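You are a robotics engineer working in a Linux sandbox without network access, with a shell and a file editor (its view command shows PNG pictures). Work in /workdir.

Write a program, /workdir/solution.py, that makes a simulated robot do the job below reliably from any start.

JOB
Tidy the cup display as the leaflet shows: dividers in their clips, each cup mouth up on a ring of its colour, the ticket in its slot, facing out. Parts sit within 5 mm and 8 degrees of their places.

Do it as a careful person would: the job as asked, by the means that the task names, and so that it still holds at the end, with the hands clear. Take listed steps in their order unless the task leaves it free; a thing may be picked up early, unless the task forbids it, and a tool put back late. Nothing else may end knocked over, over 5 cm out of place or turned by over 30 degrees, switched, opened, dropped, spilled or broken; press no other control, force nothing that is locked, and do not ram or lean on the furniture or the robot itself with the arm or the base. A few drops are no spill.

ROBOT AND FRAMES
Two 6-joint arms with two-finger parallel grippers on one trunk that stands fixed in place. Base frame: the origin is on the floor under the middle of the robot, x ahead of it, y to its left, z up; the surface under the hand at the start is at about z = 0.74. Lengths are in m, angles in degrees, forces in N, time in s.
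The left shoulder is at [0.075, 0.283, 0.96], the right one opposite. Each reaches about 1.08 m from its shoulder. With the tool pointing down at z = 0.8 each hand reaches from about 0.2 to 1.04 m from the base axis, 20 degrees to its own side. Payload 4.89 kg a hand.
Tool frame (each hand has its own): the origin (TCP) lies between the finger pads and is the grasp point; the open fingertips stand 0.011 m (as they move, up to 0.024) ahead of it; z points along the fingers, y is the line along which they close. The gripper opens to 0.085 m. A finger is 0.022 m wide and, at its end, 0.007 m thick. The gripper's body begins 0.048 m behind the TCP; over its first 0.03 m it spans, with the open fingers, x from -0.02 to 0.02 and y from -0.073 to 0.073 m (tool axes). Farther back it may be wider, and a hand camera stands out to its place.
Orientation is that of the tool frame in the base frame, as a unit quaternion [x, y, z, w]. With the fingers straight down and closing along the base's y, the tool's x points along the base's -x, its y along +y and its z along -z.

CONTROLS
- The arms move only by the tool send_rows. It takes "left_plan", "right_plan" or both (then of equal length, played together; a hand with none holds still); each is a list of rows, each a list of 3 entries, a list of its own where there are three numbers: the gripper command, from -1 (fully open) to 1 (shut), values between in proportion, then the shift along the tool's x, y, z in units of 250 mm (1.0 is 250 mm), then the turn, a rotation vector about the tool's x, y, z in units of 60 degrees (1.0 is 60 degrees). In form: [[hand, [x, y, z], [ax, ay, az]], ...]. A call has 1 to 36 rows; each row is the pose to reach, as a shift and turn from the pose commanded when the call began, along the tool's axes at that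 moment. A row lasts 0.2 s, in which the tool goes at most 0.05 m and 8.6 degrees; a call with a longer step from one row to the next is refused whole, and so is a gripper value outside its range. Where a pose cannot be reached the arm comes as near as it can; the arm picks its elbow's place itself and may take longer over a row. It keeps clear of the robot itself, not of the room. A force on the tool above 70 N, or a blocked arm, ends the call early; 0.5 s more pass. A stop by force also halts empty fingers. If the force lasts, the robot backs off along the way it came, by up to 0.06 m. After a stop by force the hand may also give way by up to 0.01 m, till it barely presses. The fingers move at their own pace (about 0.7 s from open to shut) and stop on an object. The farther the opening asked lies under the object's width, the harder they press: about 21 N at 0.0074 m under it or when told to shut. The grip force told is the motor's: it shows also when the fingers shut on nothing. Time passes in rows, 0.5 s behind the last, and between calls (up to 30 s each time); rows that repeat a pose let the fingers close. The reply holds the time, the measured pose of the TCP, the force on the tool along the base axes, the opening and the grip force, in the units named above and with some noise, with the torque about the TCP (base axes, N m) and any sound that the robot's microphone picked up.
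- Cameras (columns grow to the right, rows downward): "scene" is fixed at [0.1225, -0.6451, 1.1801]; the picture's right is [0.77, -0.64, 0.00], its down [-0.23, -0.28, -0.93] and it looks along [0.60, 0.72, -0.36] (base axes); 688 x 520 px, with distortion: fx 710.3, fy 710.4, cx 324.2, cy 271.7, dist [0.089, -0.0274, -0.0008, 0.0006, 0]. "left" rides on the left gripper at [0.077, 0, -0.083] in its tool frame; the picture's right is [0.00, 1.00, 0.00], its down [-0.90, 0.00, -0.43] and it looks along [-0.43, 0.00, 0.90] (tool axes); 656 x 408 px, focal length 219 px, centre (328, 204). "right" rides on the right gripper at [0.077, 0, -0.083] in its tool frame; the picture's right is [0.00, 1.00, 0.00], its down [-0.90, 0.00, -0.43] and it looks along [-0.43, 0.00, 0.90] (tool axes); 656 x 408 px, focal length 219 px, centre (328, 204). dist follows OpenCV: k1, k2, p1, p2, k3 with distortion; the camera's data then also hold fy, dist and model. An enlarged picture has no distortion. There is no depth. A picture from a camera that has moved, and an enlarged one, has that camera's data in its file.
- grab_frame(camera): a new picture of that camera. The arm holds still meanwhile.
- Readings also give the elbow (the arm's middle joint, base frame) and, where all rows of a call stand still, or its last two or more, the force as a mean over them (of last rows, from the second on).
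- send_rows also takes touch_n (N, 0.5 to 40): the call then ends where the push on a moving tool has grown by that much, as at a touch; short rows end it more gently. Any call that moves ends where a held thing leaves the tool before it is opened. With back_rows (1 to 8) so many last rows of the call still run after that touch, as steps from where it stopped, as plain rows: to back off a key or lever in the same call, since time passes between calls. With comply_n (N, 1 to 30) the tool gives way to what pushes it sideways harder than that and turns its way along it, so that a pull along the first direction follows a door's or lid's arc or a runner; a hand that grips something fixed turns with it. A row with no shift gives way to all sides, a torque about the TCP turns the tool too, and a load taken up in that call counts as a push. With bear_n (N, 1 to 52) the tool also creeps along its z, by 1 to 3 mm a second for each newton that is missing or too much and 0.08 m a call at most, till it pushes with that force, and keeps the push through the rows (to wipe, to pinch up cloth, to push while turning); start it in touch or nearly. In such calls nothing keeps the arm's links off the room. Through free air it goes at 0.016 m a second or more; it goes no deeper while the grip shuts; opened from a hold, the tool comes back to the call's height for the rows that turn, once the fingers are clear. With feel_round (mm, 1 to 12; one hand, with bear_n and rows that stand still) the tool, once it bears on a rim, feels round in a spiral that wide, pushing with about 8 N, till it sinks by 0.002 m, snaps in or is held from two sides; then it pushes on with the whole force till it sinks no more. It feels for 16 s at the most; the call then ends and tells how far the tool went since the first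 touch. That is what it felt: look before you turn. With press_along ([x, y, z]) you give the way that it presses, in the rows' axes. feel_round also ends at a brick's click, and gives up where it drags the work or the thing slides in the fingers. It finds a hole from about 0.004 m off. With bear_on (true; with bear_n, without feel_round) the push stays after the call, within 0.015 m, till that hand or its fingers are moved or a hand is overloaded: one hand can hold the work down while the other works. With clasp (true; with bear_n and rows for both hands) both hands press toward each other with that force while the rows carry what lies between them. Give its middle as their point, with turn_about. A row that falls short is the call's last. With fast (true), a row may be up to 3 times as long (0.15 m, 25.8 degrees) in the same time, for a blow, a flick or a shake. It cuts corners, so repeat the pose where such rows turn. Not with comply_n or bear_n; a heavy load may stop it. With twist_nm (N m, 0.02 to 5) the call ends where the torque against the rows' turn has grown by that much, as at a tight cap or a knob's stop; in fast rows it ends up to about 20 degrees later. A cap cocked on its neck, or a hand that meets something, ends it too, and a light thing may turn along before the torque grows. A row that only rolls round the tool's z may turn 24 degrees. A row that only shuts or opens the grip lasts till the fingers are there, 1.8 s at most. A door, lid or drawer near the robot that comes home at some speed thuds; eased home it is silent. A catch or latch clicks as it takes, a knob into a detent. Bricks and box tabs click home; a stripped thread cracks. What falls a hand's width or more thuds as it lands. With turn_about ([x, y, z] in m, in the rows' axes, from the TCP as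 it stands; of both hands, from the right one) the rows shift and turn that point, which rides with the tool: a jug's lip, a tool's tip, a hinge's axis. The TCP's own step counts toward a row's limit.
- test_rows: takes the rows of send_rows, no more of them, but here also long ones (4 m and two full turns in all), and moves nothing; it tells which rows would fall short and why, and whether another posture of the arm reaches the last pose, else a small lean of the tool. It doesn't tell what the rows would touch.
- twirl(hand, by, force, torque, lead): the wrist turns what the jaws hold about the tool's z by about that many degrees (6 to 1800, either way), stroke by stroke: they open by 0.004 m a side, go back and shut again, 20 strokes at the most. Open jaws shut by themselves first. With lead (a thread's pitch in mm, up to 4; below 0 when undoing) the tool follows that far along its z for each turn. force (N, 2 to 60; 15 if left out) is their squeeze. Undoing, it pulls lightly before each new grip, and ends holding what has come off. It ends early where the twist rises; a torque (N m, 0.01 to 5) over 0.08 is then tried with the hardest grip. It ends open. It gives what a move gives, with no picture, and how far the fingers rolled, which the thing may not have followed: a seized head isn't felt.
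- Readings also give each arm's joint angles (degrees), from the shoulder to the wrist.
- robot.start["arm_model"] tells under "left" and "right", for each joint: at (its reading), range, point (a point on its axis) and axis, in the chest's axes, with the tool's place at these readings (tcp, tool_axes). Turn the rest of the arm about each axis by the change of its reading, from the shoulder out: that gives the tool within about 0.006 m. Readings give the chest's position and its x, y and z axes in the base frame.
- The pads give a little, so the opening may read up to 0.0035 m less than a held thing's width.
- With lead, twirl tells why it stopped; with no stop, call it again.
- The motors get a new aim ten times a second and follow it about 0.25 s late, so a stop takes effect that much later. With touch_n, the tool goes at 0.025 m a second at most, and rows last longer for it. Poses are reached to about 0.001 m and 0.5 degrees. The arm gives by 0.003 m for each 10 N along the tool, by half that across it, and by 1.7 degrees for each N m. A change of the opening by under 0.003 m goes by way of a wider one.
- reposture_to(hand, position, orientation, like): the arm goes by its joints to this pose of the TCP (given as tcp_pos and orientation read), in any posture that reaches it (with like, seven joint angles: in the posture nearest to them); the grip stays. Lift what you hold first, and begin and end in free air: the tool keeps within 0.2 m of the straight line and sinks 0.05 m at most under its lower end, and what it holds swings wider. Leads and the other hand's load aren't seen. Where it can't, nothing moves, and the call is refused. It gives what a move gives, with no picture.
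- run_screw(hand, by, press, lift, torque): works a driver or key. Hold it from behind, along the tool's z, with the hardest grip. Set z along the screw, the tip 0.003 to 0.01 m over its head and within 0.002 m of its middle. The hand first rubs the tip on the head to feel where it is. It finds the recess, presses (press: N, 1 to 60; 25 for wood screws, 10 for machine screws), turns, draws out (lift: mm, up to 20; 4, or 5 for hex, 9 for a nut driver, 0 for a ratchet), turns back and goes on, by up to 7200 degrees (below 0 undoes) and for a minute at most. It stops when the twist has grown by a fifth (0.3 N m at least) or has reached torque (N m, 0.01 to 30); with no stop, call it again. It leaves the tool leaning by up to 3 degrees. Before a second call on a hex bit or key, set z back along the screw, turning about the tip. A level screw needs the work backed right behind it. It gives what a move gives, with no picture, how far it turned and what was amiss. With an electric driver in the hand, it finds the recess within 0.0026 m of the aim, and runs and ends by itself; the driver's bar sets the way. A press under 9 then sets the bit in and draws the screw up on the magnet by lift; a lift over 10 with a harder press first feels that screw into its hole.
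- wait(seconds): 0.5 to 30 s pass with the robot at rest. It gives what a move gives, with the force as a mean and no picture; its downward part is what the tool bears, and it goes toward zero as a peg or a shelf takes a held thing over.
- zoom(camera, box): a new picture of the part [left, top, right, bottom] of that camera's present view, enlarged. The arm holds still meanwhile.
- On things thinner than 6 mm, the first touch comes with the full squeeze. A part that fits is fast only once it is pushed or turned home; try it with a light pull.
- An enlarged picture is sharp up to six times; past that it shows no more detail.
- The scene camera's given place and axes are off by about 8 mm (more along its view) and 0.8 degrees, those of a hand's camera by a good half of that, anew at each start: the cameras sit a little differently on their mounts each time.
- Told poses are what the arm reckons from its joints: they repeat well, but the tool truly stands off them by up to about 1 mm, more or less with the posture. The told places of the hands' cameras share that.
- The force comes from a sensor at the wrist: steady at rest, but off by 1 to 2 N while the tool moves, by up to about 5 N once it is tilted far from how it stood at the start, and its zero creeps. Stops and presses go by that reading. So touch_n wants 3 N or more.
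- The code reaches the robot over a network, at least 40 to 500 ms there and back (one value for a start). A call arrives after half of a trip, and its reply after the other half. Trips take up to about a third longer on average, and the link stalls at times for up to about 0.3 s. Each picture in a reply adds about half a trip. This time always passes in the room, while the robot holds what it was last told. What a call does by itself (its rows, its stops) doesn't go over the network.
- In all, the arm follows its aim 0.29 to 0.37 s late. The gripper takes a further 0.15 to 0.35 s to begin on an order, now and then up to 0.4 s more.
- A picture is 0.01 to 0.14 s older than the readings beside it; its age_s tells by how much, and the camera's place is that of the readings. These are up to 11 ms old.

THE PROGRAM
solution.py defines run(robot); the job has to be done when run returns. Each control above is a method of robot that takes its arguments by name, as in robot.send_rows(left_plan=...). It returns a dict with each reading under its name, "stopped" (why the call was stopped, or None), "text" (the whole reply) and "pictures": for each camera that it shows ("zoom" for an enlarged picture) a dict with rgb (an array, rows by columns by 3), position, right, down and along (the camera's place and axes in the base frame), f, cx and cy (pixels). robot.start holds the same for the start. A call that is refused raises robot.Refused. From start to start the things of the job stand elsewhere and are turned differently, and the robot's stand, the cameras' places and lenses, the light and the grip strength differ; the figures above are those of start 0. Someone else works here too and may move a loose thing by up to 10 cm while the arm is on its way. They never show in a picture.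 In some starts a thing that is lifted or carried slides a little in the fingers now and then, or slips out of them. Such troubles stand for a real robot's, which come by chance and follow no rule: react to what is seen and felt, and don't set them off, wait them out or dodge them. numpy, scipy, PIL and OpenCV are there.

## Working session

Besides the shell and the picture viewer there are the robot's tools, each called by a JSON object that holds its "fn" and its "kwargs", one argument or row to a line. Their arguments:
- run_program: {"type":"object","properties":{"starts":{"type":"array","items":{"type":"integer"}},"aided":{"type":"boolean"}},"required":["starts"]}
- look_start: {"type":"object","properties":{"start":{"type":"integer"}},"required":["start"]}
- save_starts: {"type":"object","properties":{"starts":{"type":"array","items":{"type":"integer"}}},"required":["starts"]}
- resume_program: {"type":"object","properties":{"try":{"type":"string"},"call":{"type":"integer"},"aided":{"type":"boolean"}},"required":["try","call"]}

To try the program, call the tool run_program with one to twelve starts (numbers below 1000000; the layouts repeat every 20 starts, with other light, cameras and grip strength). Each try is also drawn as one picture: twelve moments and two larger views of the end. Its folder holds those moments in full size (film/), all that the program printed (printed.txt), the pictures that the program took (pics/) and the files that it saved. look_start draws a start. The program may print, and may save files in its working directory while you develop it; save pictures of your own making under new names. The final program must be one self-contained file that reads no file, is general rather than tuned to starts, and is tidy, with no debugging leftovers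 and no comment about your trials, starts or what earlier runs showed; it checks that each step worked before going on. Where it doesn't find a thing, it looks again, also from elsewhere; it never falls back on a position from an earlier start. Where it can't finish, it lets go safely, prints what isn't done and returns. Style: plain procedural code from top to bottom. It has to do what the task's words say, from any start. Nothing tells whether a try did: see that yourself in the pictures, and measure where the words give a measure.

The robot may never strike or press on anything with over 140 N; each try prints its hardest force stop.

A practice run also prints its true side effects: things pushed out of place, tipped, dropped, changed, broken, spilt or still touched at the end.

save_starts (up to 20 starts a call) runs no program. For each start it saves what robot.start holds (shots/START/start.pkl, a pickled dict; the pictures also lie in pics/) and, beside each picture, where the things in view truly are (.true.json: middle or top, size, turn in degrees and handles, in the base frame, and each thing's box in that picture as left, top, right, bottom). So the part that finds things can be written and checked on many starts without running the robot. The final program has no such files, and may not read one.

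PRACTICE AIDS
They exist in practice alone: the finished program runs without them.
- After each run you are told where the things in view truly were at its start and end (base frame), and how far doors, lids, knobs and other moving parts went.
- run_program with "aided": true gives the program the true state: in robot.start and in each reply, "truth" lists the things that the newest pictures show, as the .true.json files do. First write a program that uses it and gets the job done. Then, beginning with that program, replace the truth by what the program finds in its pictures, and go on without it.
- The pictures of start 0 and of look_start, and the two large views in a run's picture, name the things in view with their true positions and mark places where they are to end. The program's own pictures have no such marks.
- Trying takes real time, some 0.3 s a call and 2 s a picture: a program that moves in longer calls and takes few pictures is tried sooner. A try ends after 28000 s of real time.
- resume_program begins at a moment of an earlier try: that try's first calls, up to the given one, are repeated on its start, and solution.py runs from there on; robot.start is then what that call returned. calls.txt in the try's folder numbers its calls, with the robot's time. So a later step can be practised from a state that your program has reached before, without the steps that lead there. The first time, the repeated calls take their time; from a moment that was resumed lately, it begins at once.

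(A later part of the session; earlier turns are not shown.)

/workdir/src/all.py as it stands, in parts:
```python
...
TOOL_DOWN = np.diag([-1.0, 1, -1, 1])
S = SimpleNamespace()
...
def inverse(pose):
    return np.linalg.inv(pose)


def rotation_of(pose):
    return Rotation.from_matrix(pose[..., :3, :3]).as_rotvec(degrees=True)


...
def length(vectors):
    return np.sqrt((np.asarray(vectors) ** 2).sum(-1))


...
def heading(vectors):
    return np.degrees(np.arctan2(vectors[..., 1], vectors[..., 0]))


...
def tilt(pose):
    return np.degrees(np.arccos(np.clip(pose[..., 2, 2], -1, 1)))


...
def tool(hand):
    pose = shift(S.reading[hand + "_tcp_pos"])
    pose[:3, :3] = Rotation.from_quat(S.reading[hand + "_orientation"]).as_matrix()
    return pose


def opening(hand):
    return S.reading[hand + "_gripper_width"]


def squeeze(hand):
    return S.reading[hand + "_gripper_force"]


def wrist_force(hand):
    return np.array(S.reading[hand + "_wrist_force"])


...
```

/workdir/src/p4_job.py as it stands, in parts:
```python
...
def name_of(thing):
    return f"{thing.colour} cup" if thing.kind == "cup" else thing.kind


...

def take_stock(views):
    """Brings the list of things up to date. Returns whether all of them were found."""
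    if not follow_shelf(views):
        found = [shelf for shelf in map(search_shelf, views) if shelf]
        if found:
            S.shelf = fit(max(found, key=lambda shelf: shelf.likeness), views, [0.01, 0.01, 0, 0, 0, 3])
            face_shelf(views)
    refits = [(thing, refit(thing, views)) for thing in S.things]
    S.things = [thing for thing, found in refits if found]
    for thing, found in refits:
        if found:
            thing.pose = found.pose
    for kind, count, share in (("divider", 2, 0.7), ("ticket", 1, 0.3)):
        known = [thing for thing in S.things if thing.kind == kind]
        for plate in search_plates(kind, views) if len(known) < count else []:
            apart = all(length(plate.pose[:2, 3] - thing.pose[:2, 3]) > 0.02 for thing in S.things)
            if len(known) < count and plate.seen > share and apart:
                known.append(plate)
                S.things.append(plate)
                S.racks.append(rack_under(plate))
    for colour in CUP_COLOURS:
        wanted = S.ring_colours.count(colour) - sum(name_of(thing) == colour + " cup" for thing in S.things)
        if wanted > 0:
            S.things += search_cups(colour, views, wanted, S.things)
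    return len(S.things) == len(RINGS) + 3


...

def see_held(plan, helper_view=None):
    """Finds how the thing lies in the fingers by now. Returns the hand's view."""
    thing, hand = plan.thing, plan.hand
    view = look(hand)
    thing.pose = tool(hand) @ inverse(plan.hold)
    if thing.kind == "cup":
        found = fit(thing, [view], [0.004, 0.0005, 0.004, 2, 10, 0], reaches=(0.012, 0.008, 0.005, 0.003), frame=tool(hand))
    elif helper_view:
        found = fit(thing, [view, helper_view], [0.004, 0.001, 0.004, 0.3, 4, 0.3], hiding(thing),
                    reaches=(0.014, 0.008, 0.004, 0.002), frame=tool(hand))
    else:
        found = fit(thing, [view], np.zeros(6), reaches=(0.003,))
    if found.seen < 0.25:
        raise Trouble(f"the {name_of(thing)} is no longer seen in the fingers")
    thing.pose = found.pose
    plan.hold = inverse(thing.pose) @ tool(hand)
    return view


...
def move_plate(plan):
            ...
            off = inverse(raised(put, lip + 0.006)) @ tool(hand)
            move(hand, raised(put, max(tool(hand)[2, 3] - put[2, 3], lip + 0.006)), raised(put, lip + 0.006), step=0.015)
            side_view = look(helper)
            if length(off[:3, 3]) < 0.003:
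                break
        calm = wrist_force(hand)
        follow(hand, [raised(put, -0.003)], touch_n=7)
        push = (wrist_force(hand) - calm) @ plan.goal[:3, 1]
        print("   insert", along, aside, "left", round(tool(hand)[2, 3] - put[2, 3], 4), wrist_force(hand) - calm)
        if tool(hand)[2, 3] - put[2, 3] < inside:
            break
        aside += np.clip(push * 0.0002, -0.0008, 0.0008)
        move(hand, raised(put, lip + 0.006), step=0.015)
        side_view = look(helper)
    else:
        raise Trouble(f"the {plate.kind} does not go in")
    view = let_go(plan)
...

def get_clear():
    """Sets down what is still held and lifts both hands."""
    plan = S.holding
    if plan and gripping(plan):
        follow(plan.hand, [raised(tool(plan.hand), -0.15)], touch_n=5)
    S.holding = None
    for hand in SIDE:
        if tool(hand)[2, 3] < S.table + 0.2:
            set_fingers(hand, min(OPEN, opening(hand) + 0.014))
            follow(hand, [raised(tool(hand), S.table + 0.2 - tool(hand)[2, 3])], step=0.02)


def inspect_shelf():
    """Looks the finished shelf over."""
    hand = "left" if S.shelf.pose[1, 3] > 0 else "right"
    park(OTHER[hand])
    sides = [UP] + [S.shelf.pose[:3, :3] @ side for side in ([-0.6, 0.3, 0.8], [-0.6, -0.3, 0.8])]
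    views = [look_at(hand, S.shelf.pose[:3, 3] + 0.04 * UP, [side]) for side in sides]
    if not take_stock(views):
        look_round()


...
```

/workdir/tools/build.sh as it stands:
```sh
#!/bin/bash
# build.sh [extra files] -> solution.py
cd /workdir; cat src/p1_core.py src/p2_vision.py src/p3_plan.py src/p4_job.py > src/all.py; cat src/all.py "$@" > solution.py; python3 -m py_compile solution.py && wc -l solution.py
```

```bash
cd /workdir; cat dev/wrap.py dev/run_survey.py dev/off.py dev/t_plan.py; cat tools/summ.py tools/mont.py
```

```text
# ---- dev only
import pickle, time, traceback
np.set_printoptions(precision=4, suppress=True, linewidth=200)
LOG = []
TRUTH = {}
_view_of = view_of
def view_of(hand, picture):
    LOG.append(dict(hand=hand, pic={k: v for k, v in picture.items() if k != 'rgb'}, png=cv2.imencode('.png', picture['rgb'])[1],
                    reading={k: v for k, v in S.reading.items() if k not in ('pictures', 'arm_model', 'truth', 'text')},
                    truth=TRUTH.get('last'), mount=dict(S.mount), stage=getattr(S, 'stage', '')))
    v = _view_of(hand, picture); v.index = len(LOG) - 1
    return v
def _things(r):
    t = r.get('truth')
    return t['things'] if isinstance(t, dict) else t
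class Spy:
    def __init__(self, robot):
        self.robot, self.start, self.Refused, self.calls = robot, robot.start, robot.Refused, 0
        TRUTH['last'] = _things(robot.start)
    def __getattr__(self, name):
        def call(**kw):
            r = getattr(self.robot, name)(**kw); self.calls += 1
            if r.get('truth') and name != 'send_rows': TRUTH['last'] = _things(r)
            if name == 'send_rows':
                extra = [l for l in r['text'].split('\n') if l and not l.startswith(('time:', 'left_', 'right_', 'chest', 'left joints', 'right joints', 'truth'))]
                if extra or r['stopped']: print(f"   [call {self.calls} t={r['time']}]", r['stopped'], [e[:160] for e in extra])
            return r
        return call
def dump():
    pickle.dump(LOG, open('log.pkl', 'wb'))
def run(robot):
    try:
        begin(Spy(robot)); t0=time.time()
        find_shelf()
        x = S.shelf.pose[0, 3]
        S.fixed.append(solid_box(shift([x + 0.13, 0, S.table]) @ about('y', 20), [0, -2, 0], [0.3, 2, 0.3]))
        near=[]
        for h in SIDE:
            S.stage='shelf'; v=shelf_views(h); near+=v
            S.stage='table'; w=table_views(h); print(h,len(v),len(w),S.reading['time'],time.time()-t0)
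        print(calibrate(near), S.shelf.pose[:3,3], heading(S.shelf.pose[:3,0]), time.time()-t0)
    except Exception:
        traceback.print_exc()
    dump()
import sys,pickle,json,time,glob
sys.path.insert(0,'/workdir/src')
import all as A
from all import *
np.set_printoptions(precision=3,suppress=True,linewidth=190)
def load(run,upto=None,mounts=False):
    L=pickle.load(open(f'/workdir/runs/{run}/log.pkl','rb'))[:upto]
    begin(SimpleNamespace(start=L[0]['reading']));V=[]
    for e in L:
        S.reading=e['reading'];v=view_of(e['hand'],dict(e['pic'],rgb=cv2.imdecode(e['png'],1)));v.e=e;v.stage=e['stage'];V.append(v)
    if mounts:S.mount=L[-1]['mount']
    return V
def truths(V):
    return list({(t['name'],tuple(t['centre'])):t for v in V for t in v.e['truth'] or []}.values())
def calibrated(run):
    V=load(run);near=[v for v in V if v.stage=='shelf']
    S.shelf=next(s for s in map(search_shelf,near) if s);calibrate(near);face_shelf(near)
    return [v for v in V if v.stage]
def draw(v,things,solids=(),scale=1):
    im=cv2.imdecode(v.e['png'],1)[:,:,::-1].copy();im=cv2.resize(im,None,fx=scale,fy=scale,interpolation=cv2.INTER_CUBIC)
    for t in things:
        pts,pl,there=find_edges(v,t,0.0025,solids);ok=there&(abs(edge_misses(v,t.pose,pts,pl))<2)
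        for uv,o in zip(project(v,carried(t.pose,pts))[0],ok):cv2.circle(im,tuple(((uv+.5)*scale).astype(int).tolist()),1,(0,255,255) if o else (255,0,255),-1)
    return im
from off import *
# plans the whole job on the true layouts, moving the things in the mind only
def layout(s):
    d=pickle.load(open(f'/workdir/shots/{s}/start.pkl','rb'));begin(SimpleNamespace(start=d))
    T=list({(t['name'],tuple(t['centre'])):t for c in('scene','left','right') for t in json.load(open(f'/workdir/shots/{s}/pics/000_{c}.true.json'))['things']}.values())
    S.ring_colours=['green','blue','orange']*3;lf=None
    for t in T:
        n,c=t['name'],np.array(t['centre'])
        if n=='cup display shelf':S.shelf=SimpleNamespace(pose=shift([*c[:2],0.752])@about('z',t['yaw']+90)@shift([0.0087,0,0]))
        if 'paper cup' in n:S.things.append(SimpleNamespace(kind='cup',colour=n.split()[0],pose=shift(c)@about('z',t['yaw']-90)@about('y',t['tilt'])))
        if n in('shelf divider','cup price ticket'):
            S.things.append(SimpleNamespace(kind=n.split()[-1],pose=shift(c)));S.racks.append(rack_under(S.things[-1]))
        if n=='cup display leaflet':lf=c
    dv=max([t.pose[:3,3] for t in S.things if t.kind=='divider'],key=lambda p:p[1])
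    if lf is None:lf=dv+[0.255,0.25,0]
    leaflet=shift([lf[0]-0.1,lf[1],0.74])@about('y',30.4)
    mark_off(leaflet)
out=[]
def fake(plan):
    t=plan.thing;pick=t.pose@plan.hold
    put=plan.goal@(plan.hold if t.kind=='ticket' else plan.grip.pose)
    g=[clearance(robot_balls(plan.hand,p,plan.grip.open),solids(t)[1:])*1000 for p in(pick,put)]
    k='^' if getattr(plan,'final',1) else('u' if plan.goal[2,2]>.9 else 'LIE')
    out.append(f"{name_of(t)[0]}{plan.hand[0].upper()}{k}{tilt(plan.grip.pose@TOOL_DOWN):.0f}({g[0]:.0f},{g[1]:.0f})")
    t.pose=plan.goal
A.move_cup=A.move_plate=fake;A.read_ticket=lambda t:None
if __name__=='__main__':
  for s in map(int,sys.argv[1:]):
    layout(s);out.clear();t0=time.time()
    try:
        for i in range(30):
            st=[x for x in open_places() if x]
            if not st:break
            fill_one(st[0])
    except Trouble as e:out.append(str(e))
    print(s,len(S.things),' '.join(out),f'{time.time()-t0:.0f}s',flush=True)
import json,pickle,numpy as np
for s in range(20):
    th={}
    for c in ['scene','left','right']:
        for t in json.load(open(f'shots/{s}/pics/000_{c}.true.json'))['things']:
            th[(t['name'],tuple(t['centre']))]=t
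    d=pickle.load(open(f'shots/{s}/start.pkl','rb'))
    print('==',s,d['left_tcp_pos'],d['right_tcp_pos'],d['pictures']['scene']['position'],d['pictures']['scene']['along'],d['pictures']['left']['f'],d['pictures']['right']['f'],d['pictures']['left'].get('dist'))
    for k in sorted(th):
        t=th[k]
        print('  ',t['name'],t['centre'],t['size'],t['yaw'],t['tilt'],t['foot_top_z'],{a:b for a,b in t.items() if a not in('name','centre','size','yaw','tilt','foot_top_z','box')} or '')
import sys,cv2,numpy as np,os
# mont.py out cols scale files...
out,cols,sc=sys.argv[1],int(sys.argv[2]),float(sys.argv[3])
ims=[]
for f in sys.argv[4:]:
    im=cv2.imread(f)
    im=cv2.resize(im,None,fx=sc,fy=sc,interpolation=cv2.INTER_AREA if sc<1 else cv2.INTER_CUBIC)
    cv2.putText(im,os.path.basename(f)[:-4],(4,16),0,0.5,(0,0,255),1); ims.append(im)
H=max(i.shape[0] for i in ims);W=max(i.shape[1] for i in ims)
ims=[cv2.copyMakeBorder(i,0,H-i.shape[0],0,W-i.shape[1],0) for i in ims]
while len(ims)%cols: ims.append(np.zeros_like(ims[0]))
cv2.imwrite(out,np.vstack([np.hstack(ims[i:i+cols]) for i in range(0,len(ims),cols)]))
```

View /workdir/start0/pics/000_scene.png

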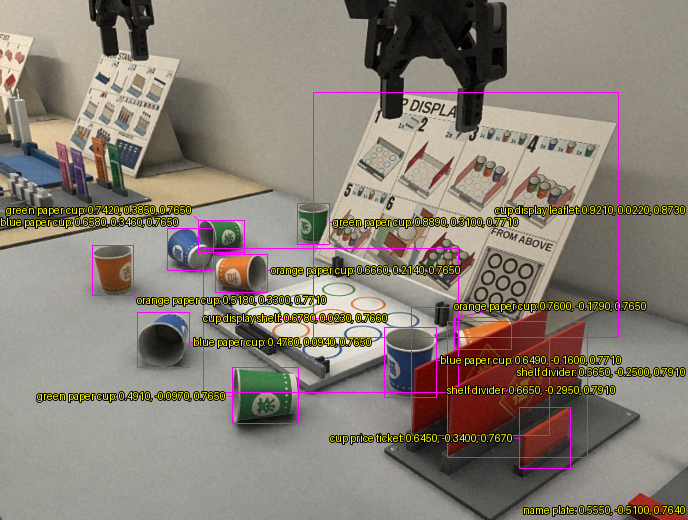

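```bash
cd /workdir/dev; (python3 t_plan.py 0 1 2 3 4 5 6 7 8 9 > /tmp/a.txt &  python3 t_plan.py 10 11 12 13 14 15 16 17 18 19 > /tmp/b.txt; wait); cat /tmp/a.txt /tmp/b.txt
```

```text
0 12 dR^0(11,39) dR^0(30,32) gL^0(17,10) bL^20(24,12) oR^0(50,11) gLu60(37,20) gR^10(50,5) bRu60(45,49) bL^10(50,5) oRu60(21,44) oR^0(50,7) gLu60(27,14) gR^10(50,6) bLu53(29,25) bL^10(50,6) oLLIE74(14,50) oRu53(25,50) oL^0(50,7) tR^0(4,3) 5s
1 12 dR^0(11,50) dR^0(30,50) gR^20(13,12) bL^20(50,12) oR^0(46,11) gRu60(45,15) gL^10(50,5) bRu53(50,30) bR^10(50,5) oRu46(17,12) oR^0(24,7) gLu53(18,26) gL^10(50,6) bLu60(13,20) bL^10(50,6) oLLIE67(19,50) oRu53(27,50) oR^0(50,7) tR^0(4,3) 5s
2 12 dR^0(11,50) dR^0(30,35) gR^20(50,12) bL^20(16,12) oR^0(50,11) gLu53(14,26) gR^10(50,5) bLu53(22,21) bL^10(37,5) oLLIE67(16,36) oLu46(11,13) oL^0(50,7) gLu46(3,35) gR^10(50,6) bRLIE100(14,46) bLu60(35,34) bL^10(50,6) oRLIE60(16,50) oLu53(43,50) oR^0(50,7) tR^0(4,3) 6s
3 12 dR^0(11,40) dR^0(30,35) gR^20(15,12) bL^20(20,12) oL^0(41,11) gLu53(35,23) gL^10(50,5) bLu60(12,29) bL^10(50,5) oLu60(13,36) oL^0(50,7) gRu67(5,13) gR^10(50,6) bLu60(43,31) bL^10(50,6) oRLIE60(20,41) oLu53(38,50) oL^0(50,7) tR^0(4,3) 5s
4 12 dR^0(11,50) dR^0(30,50) gL^20(45,12) bR^0(23,10) oL^0(50,11) gLu53(9,25) gL^10(50,5) bLLIE67(21,33) bLu60(28,15) bL^10(41,5) oLu67(9,32) oL^0(45,7) bLLIE100(11,50) bLu60(37,21) bL^10(50,6) oRLIE67(19,41) oRu53(36,50) oR^0(50,7) no way was found to bring a green cup to its place 7s
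5 12 dL^0(11,48) dR^0(30,50) gR^20(50,12) bL^20(16,12) oL^0(42,11) gLu60(30,35) gR^10(50,5) bLu53(45,21) bL^10(50,5) oRu53(18,12) oR^0(17,7) gLu60(50,14) gL^10(50,6) oLu67(6,29) oL^0(50,7) no way was found to bring a blue cup to its place 4s
6 12 dR^0(11,36) dR^0(30,50) gR^20(16,12) bL^20(50,12) oL^0(50,11) gLu53(19,23) gL^10(50,5) bRu60(42,37) bL^10(50,5) oRu53(8,50) oL^0(50,7) gRLIE112(9,39) gLu60(50,17) gR^10(50,6) bLLIE67(22,50) bLu60(47,26) bL^10(50,6) oLLIE74(15,41) oLu46(19,21) oL^0(48,7) tR^0(4,3) 6s
7 12 dR^0(11,50) dR^0(23,50) gL^0(37,10) bL^0(19,10) oL^0(50,11) gLu67(12,13) gR^10(50,5) bLu60(21,39) bL^10(50,5) oLu46(21,36) oL^0(50,7) gLu60(30,19) gL^10(50,6) bLu53(5,23) bL^10(50,6) oRLIE60(12,27) oLu53(24,18) oR^0(49,7) tL^0(4,3) 5s
8 12 dL^0(11,50) dR^0(30,50) gR^20(49,12) bR^0(14,10) oR^0(50,11) gLu53(15,10) gL^10(50,5) bLu67(15,32) bL^10(42,5) oLu60(12,17) oR^0(50,7) bLu67(2,22) bL^10(50,6) oLu67(4,33) oL^0(50,7) no way was found to bring a green cup to its place 5s
9 12 dR^0(11,39) dR^0(30,36) gR^20(16,12) bL^20(20,12) oL^0(41,11) gLu53(28,21) gL^10(50,5) bLu60(12,14) bL^10(50,5) oLu67(11,31) oL^0(50,7) gRu67(12,13) gR^10(50,6) bLu53(14,50) bL^10(50,6) oRLIE60(13,50) oLu53(49,50) oL^0(50,7) tR^0(4,3) 5s
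10 12 dR^0(11,47) dR^0(30,32) gR^20(15,12) bL^20(20,12) oL^0(37,11) gRu60(50,17) gR^10(50,5) bLu60(12,41) bL^10(50,5) oLLIE67(20,42) oLu46(16,27) oL^0(44,7) gLu53(16,29) gL^10(50,6) bLu53(7,21) bL^10(50,6) no way was found to bring a orange cup to its place 5s
11 12 dR^0(11,50) dR^0(30,38) gR^20(39,12) bL^20(17,12) oR^0(50,11) gRu60(15,25) gR^10(50,5) bLu60(18,29) bR^10(50,5) oRu53(6,50) oL^0(50,7) gLu53(24,30) gL^10(50,6) bLu60(50,28) bL^10(50,6) oLLIE74(17,40) oLu46(16,26) oL^0(45,7) tR^0(4,3) 5s
12 12 dR^0(11,50) dR^0(30,50) gR^20(50,12) bL^20(27,12) oL^0(41,11) gRu60(50,27) gR^10(50,5) bLu60(50,13) bL^10(50,5) oRu53(13,50) oR^0(50,7) gLu60(29,13) gR^10(50,6) bLu53(33,34) bL^10(50,6) oLLIE74(23,40) oLu46(19,36) oL^0(48,7) tR^0(4,3) 5s
13 12 dR^0(11,50) dR^0(31,50) gL^0(42,10) bR^20(31,12) oL^0(50,11) gRu60(30,16) gR^10(50,5) bLu60(50,25) bR^10(50,5) oRu53(9,12) oR^0(26,7) gLu60(24,24) gL^10(50,6) bLLIE67(18,50) bLu53(49,24) bL^10(50,6) oLu53(8,31) oL^0(50,7) tR^0(4,3) 5s
14 12 dR^0(11,46) dR^0(30,50) gR^20(18,12) bL^20(46,12) oR^0(50,11) gRu60(48,20) gR^10(50,5) bLu60(31,22) bR^10(50,5) oRu53(13,32) oR^0(50,7) gLu60(32,19) gR^10(34,6) bLu53(13,20) bL^10(50,6) oLLIE90(12,50) oLu60(39,31) oL^0(50,7) tR^0(4,3) 5s
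15 12 dR^0(11,50) dR^0(36,50) gL^20(44,12) bL^0(20,10) oL^0(41,11) gLu46(18,16) gL^10(50,5) bLu60(14,14) bL^10(50,5) oLu60(31,16) oL^0(50,7) gRu67(9,13) gL^10(40,6) bLu60(50,35) bL^10(50,6) oRLIE67(25,45) oRu60(41,20) oR^0(50,7) tR^0(4,3) 5s
16 12 dR^0(11,50) dR^0(30,50) gR^20(42,12) bL^20(50,12) oL^0(50,11) gRu60(16,21) gR^10(50,5) bLu67(12,17) bL^10(50,5) oRLIE60(16,35) oRu60(35,50) oL^0(50,7) gLu53(11,25) gL^10(50,6) bLu53(18,24) bL^10(50,6) oLLIE74(17,50) oLu46(12,30) oL^0(50,7) tR^0(4,3) 5s
17 12 dR^0(11,50) dR^0(30,30) gL^0(38,10) bL^20(19,12) oR^0(50,11) gRu60(30,31) gR^10(50,5) bLu60(34,27) bL^10(50,5) oLu60(17,28) oL^0(45,7) gLu60(31,26) gL^10(50,6) bLu60(50,50) bL^10(50,6) oRu53(10,22) oL^0(50,7) tR^0(4,3) 4s
18 12 dR^10(10,50) dR^0(30,50) gR^20(14,12) bL^20(16,12) oL^0(43,11) gRu60(50,21) gR^10(50,5) bLu60(43,36) bR^10(50,5) oLLIE74(19,50) oLu60(36,21) oL^0(50,7) gLu53(37,14) gL^10(50,6) bLu53(49,15) bL^10(50,6) oRLIE74(5,50) oLu60(48,50) oR^0(50,7) tR^0(4,3) 5s
19 12 dR^0(11,49) dR^0(30,50) gL^0(24,10) bR^0(21,10) oL^0(41,11) gRu60(12,20) gR^10(50,5) bLu60(46,22) bL^10(50,5) oLu46(12,30) oL^0(43,7) gLu60(32,23) gR^10(50,6) bLu53(22,20) bL^10(50,6) oRLIE67(24,38) oRu53(31,18) oL^0(39,7) tR^0(4,3) 5s
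```

```bash
cd /workdir; cat > dev/wrap.py <<'EOF'


# ---- dev only
import pickle, time, traceback
np.set_printoptions(precision=4, suppress=True, linewidth=200)
LOG = []
TRUTH = {}
NOTES = open('notes.txt', 'w', buffering=1)
def note(*a):
    print(f"[c{S.robot.calls} v{len(LOG)-1} t{S.reading['time']:.0f}]", *a, file=NOTES)
_view_of = view_of
def view_of(hand, picture):
    LOG.append(dict(hand=hand, pic={k: v for k, v in picture.items() if k != 'rgb'}, png=cv2.imencode('.png', picture['rgb'])[1],
                    reading={k: v for k, v in S.reading.items() if k not in ('pictures', 'arm_model', 'truth', 'text')},
                    truth=TRUTH.get('last'), mount=dict(S.mount), stage=getattr(S, 'stage', ''),
                    state=pickle.dumps({k: v for k, v in vars(S).items() if k not in ('robot', 'reading')})))
    v = _view_of(hand, picture); v.index = len(LOG) - 1
    return v
def _things(r):
    t = r.get('truth')
    return t['things'] if isinstance(t, dict) else t
class Spy:
    def __init__(self, robot):
        self.robot, self.start, self.Refused, self.calls = robot, robot.start, robot.Refused, 0
        TRUTH['last'] = _things(robot.start)
    def __getattr__(self, name):
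        def call(**kw):
            r = getattr(self.robot, name)(**kw); self.calls += 1
            if r.get('truth') and name != 'send_rows': TRUTH['last'] = _things(r)
            if name == 'send_rows':
                extra = [l for l in r['text'].split('\n') if l and not l.startswith(('time:', 'left_', 'right_', 'chest', 'left joints', 'right joints', 'truth'))]
                if extra or r['stopped']: note("   !!", r['stopped'], [e[:160] for e in extra])
            return r
        return call
def dump():
    pickle.dump(LOG, open('log.pkl', 'wb'))
def vs_truth(thing, pose=None):
    pose = thing.pose if pose is None else pose
    key = {'cup': getattr(thing, 'colour', '') + ' paper cup', 'divider': 'shelf divider', 'ticket': 'cup price ticket'}[thing.kind]
    ts = [t for t in TRUTH.get('last') or [] if t['name'] == key]
    own = f"at {np.round(pose[:3,3]*1000,1)} tilt {tilt(pose):.1f}"
    if not ts: return own
    t = min(ts, key=lambda t: length(np.array(t['centre']) - pose[:3, 3]))
    return own + f" | err {np.round((pose[:3,3]-t['centre'])*1000,1)} true tilt {t['tilt']} yaw {t['yaw']}"
EOF
cat > dev/run_full.py <<'EOF'
def _spy(name, before=None, after=None):
    f = globals()[name]
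    def g(*a, **k):
        S.stage = name
        if before: before(*a, **k)
        r = f(*a, **k)
        if after: after(r, *a, **k)
        return r
    globals()[name] = g
_spy('take', lambda p: note('== TAKE', name_of(p.thing), p.hand, f"lean {tilt(p.grip.pose @ TOOL_DOWN):.0f} final {getattr(p,'final',1)} goal {np.round(p.goal[:3,3],3)} tilt {tilt(p.goal):.0f} score {p.score:.1f}", vs_truth(p.thing)),
     lambda r, p: note('   gripped', opening(p.hand), squeeze(p.hand)))
_spy('see_held', None, lambda r, p, *a: note('   held', opening(p.hand), squeeze(p.hand), vs_truth(p.thing)))
_spy('let_go', lambda p: note('   letgo', opening(p.hand), squeeze(p.hand), wrist_force(p.hand), np.round(((tool(p.hand) @ inverse(p.hold))[:3,3]-p.goal[:3,3])*1000,1)))
_spy('move_cup', None, lambda r, p: note('   done', vs_truth(p.thing), np.round((p.thing.pose[:3,3]-p.goal[:3,3])*1000,1)))
_spy('move_plate', None, lambda r, p: note('   done', vs_truth(p.thing), np.round((inverse(p.goal) @ p.thing.pose)[:3,3]*1000,1)))
_spy('take_stock', None, lambda r, v: note('STOCK', r, len(S.things), [(name_of(t), np.round(t.pose[:3,3],3).tolist(), round(float(tilt(t.pose)))) for t in S.things]))
_spy('calibrate', None, lambda r, v: note('calib', r, S.shelf.pose[:3,3], heading(S.shelf.pose[:3,0])))
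_spy('get_clear', lambda: note('TROUBLE', traceback.format_exc(limit=-2)[-500:].replace('\n', ' | ')))
_spy('shelf_views'); _spy('table_views'); _spy('read_ticket'); _spy('inspect_shelf')
_fit = fit
def fit(thing, views, *a, **k):
    r = _fit(thing, views, *a, **k)
    if len(views) <= 2 and S.stage not in ('take_stock', 'shelf_views') and (thing.kind != 'cup' or np.any(a[0])) and hasattr(S.robot, 'calls'):
        note(f"      fit {thing.kind} seen {r.seen:.2f}/{r.expected} moved {np.round((r.pose[:3,3]-thing.pose[:3,3])*1000,1)} {length(rotation_of(inverse(thing.pose) @ r.pose)):.1f}")
    return r
_run = run
def run(robot):
    t0 = time.time()
    try:
        _run(Spy(robot))
    except Exception:
        traceback.print_exc()
    print('sim', S.reading['time'], 'real', round(time.time() - t0), 'calls', S.robot.calls, 'views', len(LOG))
    dump()
EOF
sed -i 's/        print("   insert"/        note("   insert"/' src/p4_job.py
tools/build.sh dev/wrap.py dev/run_full.py
```

```text
1473 solution.py
```

{"fn": "run_program", "kwargs": {
  "starts": [0,1,3],
  "aided": true
}}

```text
start 0: the program ran to its end; ended at 0 s after 0 calls; force stops 0; side effects: none; picture: runs/009_start0/film.png
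truly, at the start (base frame, m): cup display shelf middle [0.678, 0.023, 0.766], turned -92.0 degrees; shelf divider middle [0.665, -0.25, 0.791], turned 0.0 degrees; shelf divider middle [0.665, -0.295, 0.791], turned 0.0 degrees; cup price ticket middle [0.645, -0.34, 0.767], turned -180.0 degrees; blue paper cup middle [0.478, 0.094, 0.765], turned -40.0 degrees; orange paper cup middle [0.518, 0.33, 0.771], turned 116.0 degrees; green paper cup middle [0.889, 0.31, 0.771], turned 8.0 degrees; blue paper cup middle [0.658, 0.346, 0.765], turned 179.0 degrees; orange paper cup middle [0.666, 0.214, 0.765], turned 26.0 degrees; green paper cup middle [0.742, 0.385, 0.765], turned -90.0 degrees; green paper cup middle [0.491, -0.097, 0.765], turned -118.0 degrees; blue paper cup middle [0.649, -0.16, 0.771], turned -16.0 degrees; orange paper cup middle [0.76, -0.179, 0.765], turned 54.0 degrees; name plate middle [0.555, -0.51, 0.764], turned -90.0 degrees; cup display leaflet middle [0.921, 0.022, 0.873], turned -91.0 degrees
truly, at the end (base frame, m): cup display shelf middle [0.678, 0.023, 0.766], turned -92.0 degrees; shelf divider middle [0.665, -0.25, 0.791], turned 0.0 degrees; shelf divider middle [0.665, -0.295, 0.791], turned 0.0 degrees; cup price ticket middle [0.645, -0.34, 0.767], turned -180.0 degrees; blue paper cup middle [0.478, 0.094, 0.765], turned -40.0 degrees; orange paper cup middle [0.518, 0.33, 0.771], turned 116.0 degrees; green paper cup middle [0.889, 0.31, 0.771], turned 8.0 degrees; blue paper cup middle [0.658, 0.346, 0.765], turned 179.0 degrees; orange paper cup middle [0.666, 0.214, 0.765], turned 26.0 degrees; green paper cup middle [0.742, 0.385, 0.765], turned -90.0 degrees; green paper cup middle [0.491, -0.097, 0.765],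 turned -118.0 degrees; blue paper cup middle [0.649, -0.16, 0.771], turned -16.0 degrees; orange paper cup middle [0.76, -0.179, 0.765], turned 54.0 degrees; name plate middle [0.555, -0.51, 0.764], turned -90.0 degrees; cup display leaflet middle [0.921, 0.022, 0.873], turned -91.0 degrees
Traceback (most recent call last):
  File "solution.py", line 1469, in run
    _run(Spy(robot))
    ~~~~^^^^^^^^^^^^
  File "solution.py", line 1388, in run
    tidy()
    ~~~~^^
  File "solution.py", line 1358, in tidy
    get_to_know()
    ~~~~~~~~~~~^^
  File "solution.py", line 1078, in get_to_know
    find_shelf()
    ~~~~~~~~~~^^
  File "solution.py", line 993, in find_shelf
    found = [shelf for shelf in map(search_shelf, views) if shelf]
                                ~~~^^^^^^^^^^^^^^^^^^^^^
  File "solution.py", line 531, in search_shelf
    return fit(shelf, [view], [0.01, 0.01, 0, 0, 0, 3], reaches=(0.006, 0.003))
  File "solution.py", line 1462, in fit
    if len(views) <= 2 and S.stage not in ('take_stock', 'shelf_views') and (thing.kind != 'cup' or np.any(a[0])) and hasattr(S.robot, 'calls'):
                           ^^^^^^^
AttributeError: 'types.SimpleNamespace' object has no attribute 'stage'
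sim 0.0 real 0 calls 0 views 2

start 1: the program ran to its end; ended at 6 s after 3 calls; force stops 0; side effects: none; picture: runs/009_start1/film.png
truly, at the start (base frame, m): cup display shelf middle [0.686, -0.078, 0.766], turned -96.0 degrees; shelf divider middle [0.665, -0.35, 0.791], turned 0.0 degrees; shelf divider middle [0.665, -0.395, 0.791], turned 0.0 degrees; cup price ticket middle [0.645, -0.44, 0.767], turned -180.0 degrees; blue paper cup middle [0.466, 0.107, 0.765], turned -60.0 degrees; orange paper cup middle [0.442, 0.201, 0.771], turned 103.0 degrees; green paper cup middle [0.661, 0.125, 0.771], turned 85.0 degrees; blue paper cup middle [0.567, 0.235, 0.765], turned -153.0 degrees; orange paper cup middle [0.746, 0.132, 0.765], turned 14.0 degrees; green paper cup middle [0.772, 0.265, 0.765], turned -136.0 degrees; green paper cup middle [0.504, -0.277, 0.765], turned -88.0 degrees; blue paper cup middle [0.456, -0.053, 0.771], turned -135.0 degrees; orange paper cup middle [0.749, -0.282, 0.765], turned 43.0 degrees; name plate middle [0.555, -0.61, 0.764], turned -90.0 degrees; top rail middle [0.645, -0.64, 0.758], turned -90.0 degrees
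truly, at the end (base frame, m): cup display shelf middle [0.686, -0.078, 0.766], turned -96.0 degrees; shelf divider middle [0.665, -0.35, 0.791], turned 0.0 degrees; shelf divider middle [0.665, -0.395, 0.791], turned 0.0 degrees; cup price ticket middle [0.645, -0.44, 0.767], turned -180.0 degrees; blue paper cup middle [0.466, 0.107, 0.765], turned -60.0 degrees; orange paper cup middle [0.442, 0.201, 0.771], turned 103.0 degrees; green paper cup middle [0.661, 0.125, 0.771], turned 85.0 degrees; blue paper cup middle [0.567, 0.235, 0.765], turned -153.0 degrees; orange paper cup middle [0.746, 0.132, 0.765], turned 14.0 degrees; green paper cup middle [0.772, 0.265, 0.765], turned -136.0 degrees; green paper cup middle [0.504, -0.277, 0.765], turned -88.0 degrees; blue paper cup middle [0.456, -0.053, 0.771], turned -135.0 degrees; orange paper cup middle [0.749, -0.282, 0.765], turned 43.0 degrees; name plate middle [0.555, -0.61, 0.764], turned -90.0 degrees; square pole middle [0.555, -0.73, 0.788], turned -90.0 degrees; cup display leaflet middle [0.934, -0.08, 0.873], turned -90.0 degrees
Traceback (most recent call last):
  File "solution.py", line 1469, in run
    _run(Spy(robot))
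    ~~~~^^^^^^^^^^^^
  File "solution.py", line 1388, in run
    tidy()
    ~~~~^^
  File "solution.py", line 1358, in tidy
    get_to_know()
    ~~~~~~~~~~~^^
  File "solution.py", line 1078, in get_to_know
    find_shelf()
    ~~~~~~~~~~^^
  File "solution.py", line 993, in find_shelf
    found = [shelf for shelf in map(search_shelf, views) if shelf]
                                ~~~^^^^^^^^^^^^^^^^^^^^^
  File "solution.py", line 531, in search_shelf
    return fit(shelf, [view], [0.01, 0.01, 0, 0, 0, 3], reaches=(0.006, 0.003))
  File "solution.py", line 1462, in fit
    if len(views) <= 2 and S.stage not in ('take_stock', 'shelf_views') and (thing.kind != 'cup' or np.any(a[0])) and hasattr(S.robot, 'calls'):
                           ^^^^^^^
AttributeError: 'types.SimpleNamespace' object has no attribute 'stage'
sim 5.7 real 7 calls 3 views 3

start 3: the program ran to its end; ended at 0 s after 0 calls; force stops 0; side effects: none; picture: runs/009_start3/film.png
truly, at the start (base frame, m): cup display shelf middle [0.609, -0.034, 0.766], turned -87.0 degrees; shelf divider middle [0.665, -0.3, 0.791], turned 0.0 degrees; shelf divider middle [0.665, -0.345, 0.791], turned 0.0 degrees; cup price ticket middle [0.645, -0.39, 0.767], turned -180.0 degrees; blue paper cup middle [0.512, 0.151, 0.765], turned -87.0 degrees; orange paper cup middle [0.496, 0.389, 0.771], turned 15.0 degrees; green paper cup middle [0.642, 0.16, 0.771], turned -52.0 degrees; blue paper cup middle [0.614, 0.297, 0.765], turned -129.0 degrees; orange paper cup middle [0.735, 0.16, 0.765], turned 2.0 degrees; green paper cup middle [0.829, 0.275, 0.765], turned -100.0 degrees; green paper cup middle [0.552, -0.231, 0.765], turned -112.0 degrees; blue paper cup middle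 [0.657, -0.22, 0.771], turned -20.0 degrees; orange paper cup middle [0.753, -0.221, 0.765], turned 93.0 degrees; figure cassette middle [0.74, -0.59, 0.796], turned -90.0 degrees; name plate middle [0.555, -0.56, 0.764], turned -90.0 degrees; top rail middle [0.645, -0.59, 0.758], turned -90.0 degrees
truly, at the end (base frame, m): cup display shelf middle [0.609, -0.034, 0.766], turned -87.0 degrees; shelf divider middle [0.665, -0.3, 0.791], turned 0.0 degrees; shelf divider middle [0.665, -0.345, 0.791], turned 0.0 degrees; cup price ticket middle [0.645, -0.39, 0.767], turned -180.0 degrees; blue paper cup middle [0.512, 0.151, 0.765], turned -87.0 degrees; orange paper cup middle [0.496, 0.389, 0.771], turned 15.0 degrees; green paper cup middle [0.642, 0.16, 0.771], turned -52.0 degrees; blue paper cup middle [0.614, 0.297, 0.765], turned -129.0 degrees; orange paper cup middle [0.735, 0.16, 0.765], turned 2.0 degrees; green paper cup middle [0.829, 0.275, 0.765], turned -100.0 degrees; green paper cup middle [0.552, -0.231, 0.765], turned -112.0 degrees; blue paper cup middle [0.657, -0.22, 0.771], turned -20.0 degrees; orange paper cup middle [0.753, -0.221, 0.765], turned 93.0 degrees; figure cassette middle [0.74, -0.59, 0.796], turned -90.0 degrees; name plate middle [0.555, -0.56, 0.764], turned -90.0 degrees; top rail middle [0.645, -0.59, 0.758], turned -90.0 degrees
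Traceback (most recent call last):
  File "solution.py", line 1469, in run
    _run(Spy(robot))
    ~~~~^^^^^^^^^^^^
  File "solution.py", line 1388, in run
    tidy()
    ~~~~^^
  File "solution.py", line 1358, in tidy
    get_to_know()
    ~~~~~~~~~~~^^
  File "solution.py", line 1078, in get_to_know
    find_shelf()
    ~~~~~~~~~~^^
  File "solution.py", line 993, in find_shelf
    found = [shelf for shelf in map(search_shelf, views) if shelf]
                                ~~~^^^^^^^^^^^^^^^^^^^^^
  File "solution.py", line 531, in search_shelf
    return fit(shelf, [view], [0.01, 0.01, 0, 0, 0, 3], reaches=(0.006, 0.003))
  File "solution.py", line 1462, in fit
    if len(views) <= 2 and S.stage not in ('take_stock', 'shelf_views') and (thing.kind != 'cup' or np.any(a[0])) and hasattr(S.robot, 'calls'):
                           ^^^^^^^
AttributeError: 'types.SimpleNamespace' object has no attribute 'stage'
sim 0.0 real 1 calls 0 views 2
```

```bash
cd /workdir; echo "S.stage = ''" >> dev/wrap.py; tools/build.sh dev/wrap.py dev/run_full.py
```

```text
1474 solution.py
```

{"fn": "run_program", "kwargs": {
  "starts": [0,1,3],
  "aided": true
}}

```text
start 0: the program ran to its end; ended at 1682 s after 814 calls; force stops 0; side effects: none; picture: runs/010_start0/film.png
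truly, at the start (base frame, m): cup display shelf middle [0.678, 0.023, 0.766], turned -92.0 degrees; shelf divider middle [0.665, -0.25, 0.791], turned 0.0 degrees; shelf divider middle [0.665, -0.295, 0.791], turned 0.0 degrees; cup price ticket middle [0.645, -0.34, 0.767], turned -180.0 degrees; blue paper cup middle [0.478, 0.094, 0.765], turned -40.0 degrees; orange paper cup middle [0.518, 0.33, 0.771], turned 116.0 degrees; green paper cup middle [0.889, 0.31, 0.771], turned 8.0 degrees; blue paper cup middle [0.658, 0.346, 0.765], turned 179.0 degrees; orange paper cup middle [0.666, 0.214, 0.765], turned 26.0 degrees; green paper cup middle [0.742, 0.385, 0.765], turned -90.0 degrees; green paper cup middle [0.491, -0.097, 0.765], turned -118.0 degrees; blue paper cup middle [0.649, -0.16, 0.771], turned -16.0 degrees; orange paper cup middle [0.76, -0.179, 0.765], turned 54.0 degrees; name plate middle [0.555, -0.51, 0.764], turned -90.0 degrees; cup display leaflet middle [0.921, 0.022, 0.873], turned -91.0 degrees
truly, at the end (base frame, m): cup display shelf middle [0.678, 0.023, 0.766], turned -92.0 degrees; shelf divider middle [0.691, 0.133, 0.797], turned -2.0 degrees; shelf divider middle [0.683, -0.088, 0.797], turned -2.0 degrees; cup price ticket middle [0.645, -0.34, 0.767], turned -180.0 degrees; blue paper cup middle [0.685, -0.039, 0.783], turned -151.0 degrees; orange paper cup middle [0.752, 0.021, 0.783], turned 82.0 degrees; green paper cup middle [0.757, 0.086, 0.783], turned -5.0 degrees; blue paper cup middle [0.658, 0.346, 0.765], turned 179.0 degrees; orange paper cup middle [0.666, 0.214, 0.765], turned 26.0 degrees; green paper cup middle [0.742, 0.385, 0.765], turned -90.0 degrees; green paper cup middle [0.69, 0.092, 0.783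], turned -132.0 degrees; blue paper cup middle [0.751, -0.047, 0.783], turned -9.0 degrees; orange paper cup middle [0.76, -0.179, 0.765], turned 54.0 degrees; name plate middle [0.555, -0.51, 0.764], turned -90.0 degrees; square pole middle [0.555, -0.63, 0.788], turned -90.0 degrees; top rail middle [0.645, -0.54, 0.758], turned -90.0 degrees
Looking round again: a move of the right hand ended early (stopped in row 2 (right hand): the held thing left the tool; the commanded pose is now the measured one).
Looking round again: the green cup did not stay as it was set down.
Looking round again: the blue cup did not stay as it was set down.
Looking round again: the blue cup did not stay as it was set down.
Looking round again: the blue cup did not stay as it was set down.
Looking round again: the blue cup did not stay as it was set down.
Looking round again: the blue cup did not stay as it was set down.
Looking round again: the blue cup did not stay as it was set down.
Looking round again: the blue cup did not stay as it was set down.
Looking round again: the blue cup did not stay as it was set down.
Looking round again: a move of the right hand ended early (stopped in row 3 (right hand): the held thing left the tool; the commanded pose is now the measured one).
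Looking round again: the blue cup did not stay as it was set down.
Giving up: the blue cup did not stay as it was set down.
Not done: orange cup, green cup, blue cup, orange cup, ticket
sim 1682.0 real 2003 calls 814 views 273

start 1: the program ran to its end; ended at 1430 s after 750 calls; force stops 0; side effects: rows blue broken; rows green broken; rows blue broken; picture: runs/010_start1/film.png
truly, at the start (base frame, m): cup display shelf middle [0.686, -0.078, 0.766], turned -96.0 degrees; shelf divider middle [0.665, -0.35, 0.791], turned 0.0 degrees; shelf divider middle [0.665, -0.395, 0.791], turned 0.0 degrees; cup price ticket middle [0.645, -0.44, 0.767], turned -180.0 degrees; blue paper cup middle [0.466, 0.107, 0.765], turned -60.0 degrees; orange paper cup middle [0.442, 0.201, 0.771], turned 103.0 degrees; green paper cup middle [0.661, 0.125, 0.771], turned 85.0 degrees; blue paper cup middle [0.567, 0.235, 0.765], turned -153.0 degrees; orange paper cup middle [0.746, 0.132, 0.765], turned 14.0 degrees; green paper cup middle [0.772, 0.265, 0.765], turned -136.0 degrees; green paper cup middle [0.504, -0.277, 0.765], turned -88.0 degrees; blue paper cup middle [0.456, -0.053, 0.771], turned -135.0 degrees; orange paper cup middle [0.749, -0.282, 0.765], turned 43.0 degrees; name plate middle [0.555, -0.61, 0.764], turned -90.0 degrees; top rail middle [0.645, -0.64, 0.758], turned -90.0 degrees
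truly, at the end (base frame, m): cup display shelf middle [0.686, -0.078, 0.766], turned -96.0 degrees; shelf divider middle [0.707, 0.031, 0.797], turned -6.0 degrees; shelf divider middle [0.682, -0.19, 0.797], turned -6.0 degrees; cup price ticket middle [0.645, -0.44, 0.767], turned -180.0 degrees; blue paper cup middle [0.673, -0.159, 0.783], turned -88.0 degrees; orange paper cup middle [0.762, -0.085, 0.783], turned 75.0 degrees; green paper cup middle [0.767, -0.021, 0.783], turned 76.0 degrees; blue paper cup middle [0.567, 0.235, 0.765], turned -153.0 degrees; orange paper cup middle [0.746, 0.132, 0.765], turned 14.0 degrees; green paper cup middle [0.772, 0.265, 0.765], turned -136.0 degrees; green paper cup middle [0.716, 0.0, 0.783], turned -110.0 degrees; blue paper cup middle [0.752, -0.152, 0.783], turned -135.0 degrees; orange paper cup middle [0.749, -0.282, 0.765], turned 43.0 degrees; name plate middle [0.555, -0.61, 0.764], turned -90.0 degrees; display hook middle [0.534, 0.661, 0.779], turned -90.0 degrees; display hook middle [0.534, 0.713, 0.779], turned -90.0 degrees
Looking round again: the divider is no longer seen in the fingers.
Looking round again: a move of the left hand ended early (stopped in row 2 (left hand): the held thing left the tool; the commanded pose is now the measured one).
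Looking round again: a move of the right hand ended early (stopped in row 2 (right hand): the held thing left the tool; the commanded pose is now the measured one).
Looking round again: the orange cup is no longer seen in the fingers.
Looking round again: the green cup did not stay as it was set down.
Looking round again: the fingers found no green cup.
Looking round again: the fingers found no green cup.
Looking round again: the green cup did not stay as it was set down.
Looking round again: a move of the left hand ended early (stopped in row 2 (left hand): the held thing left the tool; the commanded pose is now the measured one).
Looking round again: the green cup did not stay as it was set down.
Looking round again: a move of the right hand ended early (stopped in row 3 (right hand): the held thing left the tool; the commanded pose is now the measured one).
Looking round again: the blue cup did not stay as it was set down.
Giving up: the blue cup is no longer seen in the fingers.
Not done: green cup, blue cup, orange cup, green cup, blue cup, orange cup, ticket
sim 1429.5 real 1711 calls 750 views 278

start 3: the program ran to its end; ended at 2083 s after 1003 calls; force stops 0; side effects: rows orange broken; rows green broken; rows green broken; picture: runs/010_start3/film.png
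truly, at the start (base frame, m): cup display shelf middle [0.609, -0.034, 0.766], turned -87.0 degrees; shelf divider middle [0.665, -0.3, 0.791], turned 0.0 degrees; shelf divider middle [0.665, -0.345, 0.791], turned 0.0 degrees; cup price ticket middle [0.645, -0.39, 0.767], turned -180.0 degrees; blue paper cup middle [0.512, 0.151, 0.765], turned -87.0 degrees; orange paper cup middle [0.496, 0.389, 0.771], turned 15.0 degrees; green paper cup middle [0.642, 0.16, 0.771], turned -52.0 degrees; blue paper cup middle [0.614, 0.297, 0.765], turned -129.0 degrees; orange paper cup middle [0.735, 0.16, 0.765], turned 2.0 degrees; green paper cup middle [0.829, 0.275, 0.765], turned -100.0 degrees; green paper cup middle [0.552, -0.231, 0.765], turned -112.0 degrees; blue paper cup middle [0.657, -0.22, 0.771], turned -20.0 degrees; orange paper cup middle [0.753, -0.221, 0.765], turned 93.0 degrees; figure cassette middle [0.74, -0.59, 0.796], turned -90.0 degrees; name plate middle [0.555, -0.56, 0.764], turned -90.0 degrees; top rail middle [0.645, -0.59, 0.758], turned -90.0 degrees
truly, at the end (base frame, m): cup display shelf middle [0.609, -0.034, 0.766], turned -87.0 degrees; shelf divider middle [0.613, 0.078, 0.797], turned 3.0 degrees; shelf divider middle [0.623, -0.142, 0.797], turned 3.0 degrees; cup price ticket middle [0.645, -0.39, 0.767], turned -180.0 degrees; blue paper cup middle [0.512, 0.151, 0.765], turned -87.0 degrees; orange paper cup middle [0.656, -0.036, 0.775], turned -7.0 degrees; green paper cup middle [0.609, 0.039, 0.774], turned -104.0 degrees; blue paper cup middle [0.614, 0.297, 0.765], turned -129.0 degrees; orange paper cup middle [0.735, 0.16, 0.765], turned 2.0 degrees; green paper cup middle [0.674, 0.044, 0.783], turned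 96.0 degrees; green paper cup middle [0.552, -0.231, 0.765], turned -112.0 degrees; blue paper cup middle [0.688, -0.099, 0.783], turned -12.0 degrees; orange paper cup middle [0.753, -0.221, 0.765], turned 93.0 degrees; name plate middle [0.555, -0.56, 0.764], turned -90.0 degrees; square pole middle [0.555, -0.68, 0.788], turned -90.0 degrees; display hook middle [0.534, 0.711, 0.779], turned -90.0 degrees
Looking round again: the green cup did not stay as it was set down.
Looking round again: a green cup is not where it was.
Looking round again: a orange cup is not where it was.
Looking round again: the green cup did not stay as it was set down.
Looking round again: the green cup did not stay as it was set down.
Looking round again: the green cup did not stay as it was set down.
Looking round again: the green cup did not stay as it was set down.
Looking round again: a green cup is not where it was.
Looking round again: the green cup did not stay as it was set down.
Looking round again: the green cup did not stay as it was set down.
Looking round again: the green cup did not stay as it was set down.
Looking round again: the green cup did not stay as it was set down.
Giving up: a green cup is not where it was.
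Not done: green cup, orange cup, green cup, blue cup, orange cup, green cup, blue cup, orange cup, ticket
sim 2083.2 real 2497 calls 1003 views 340
```

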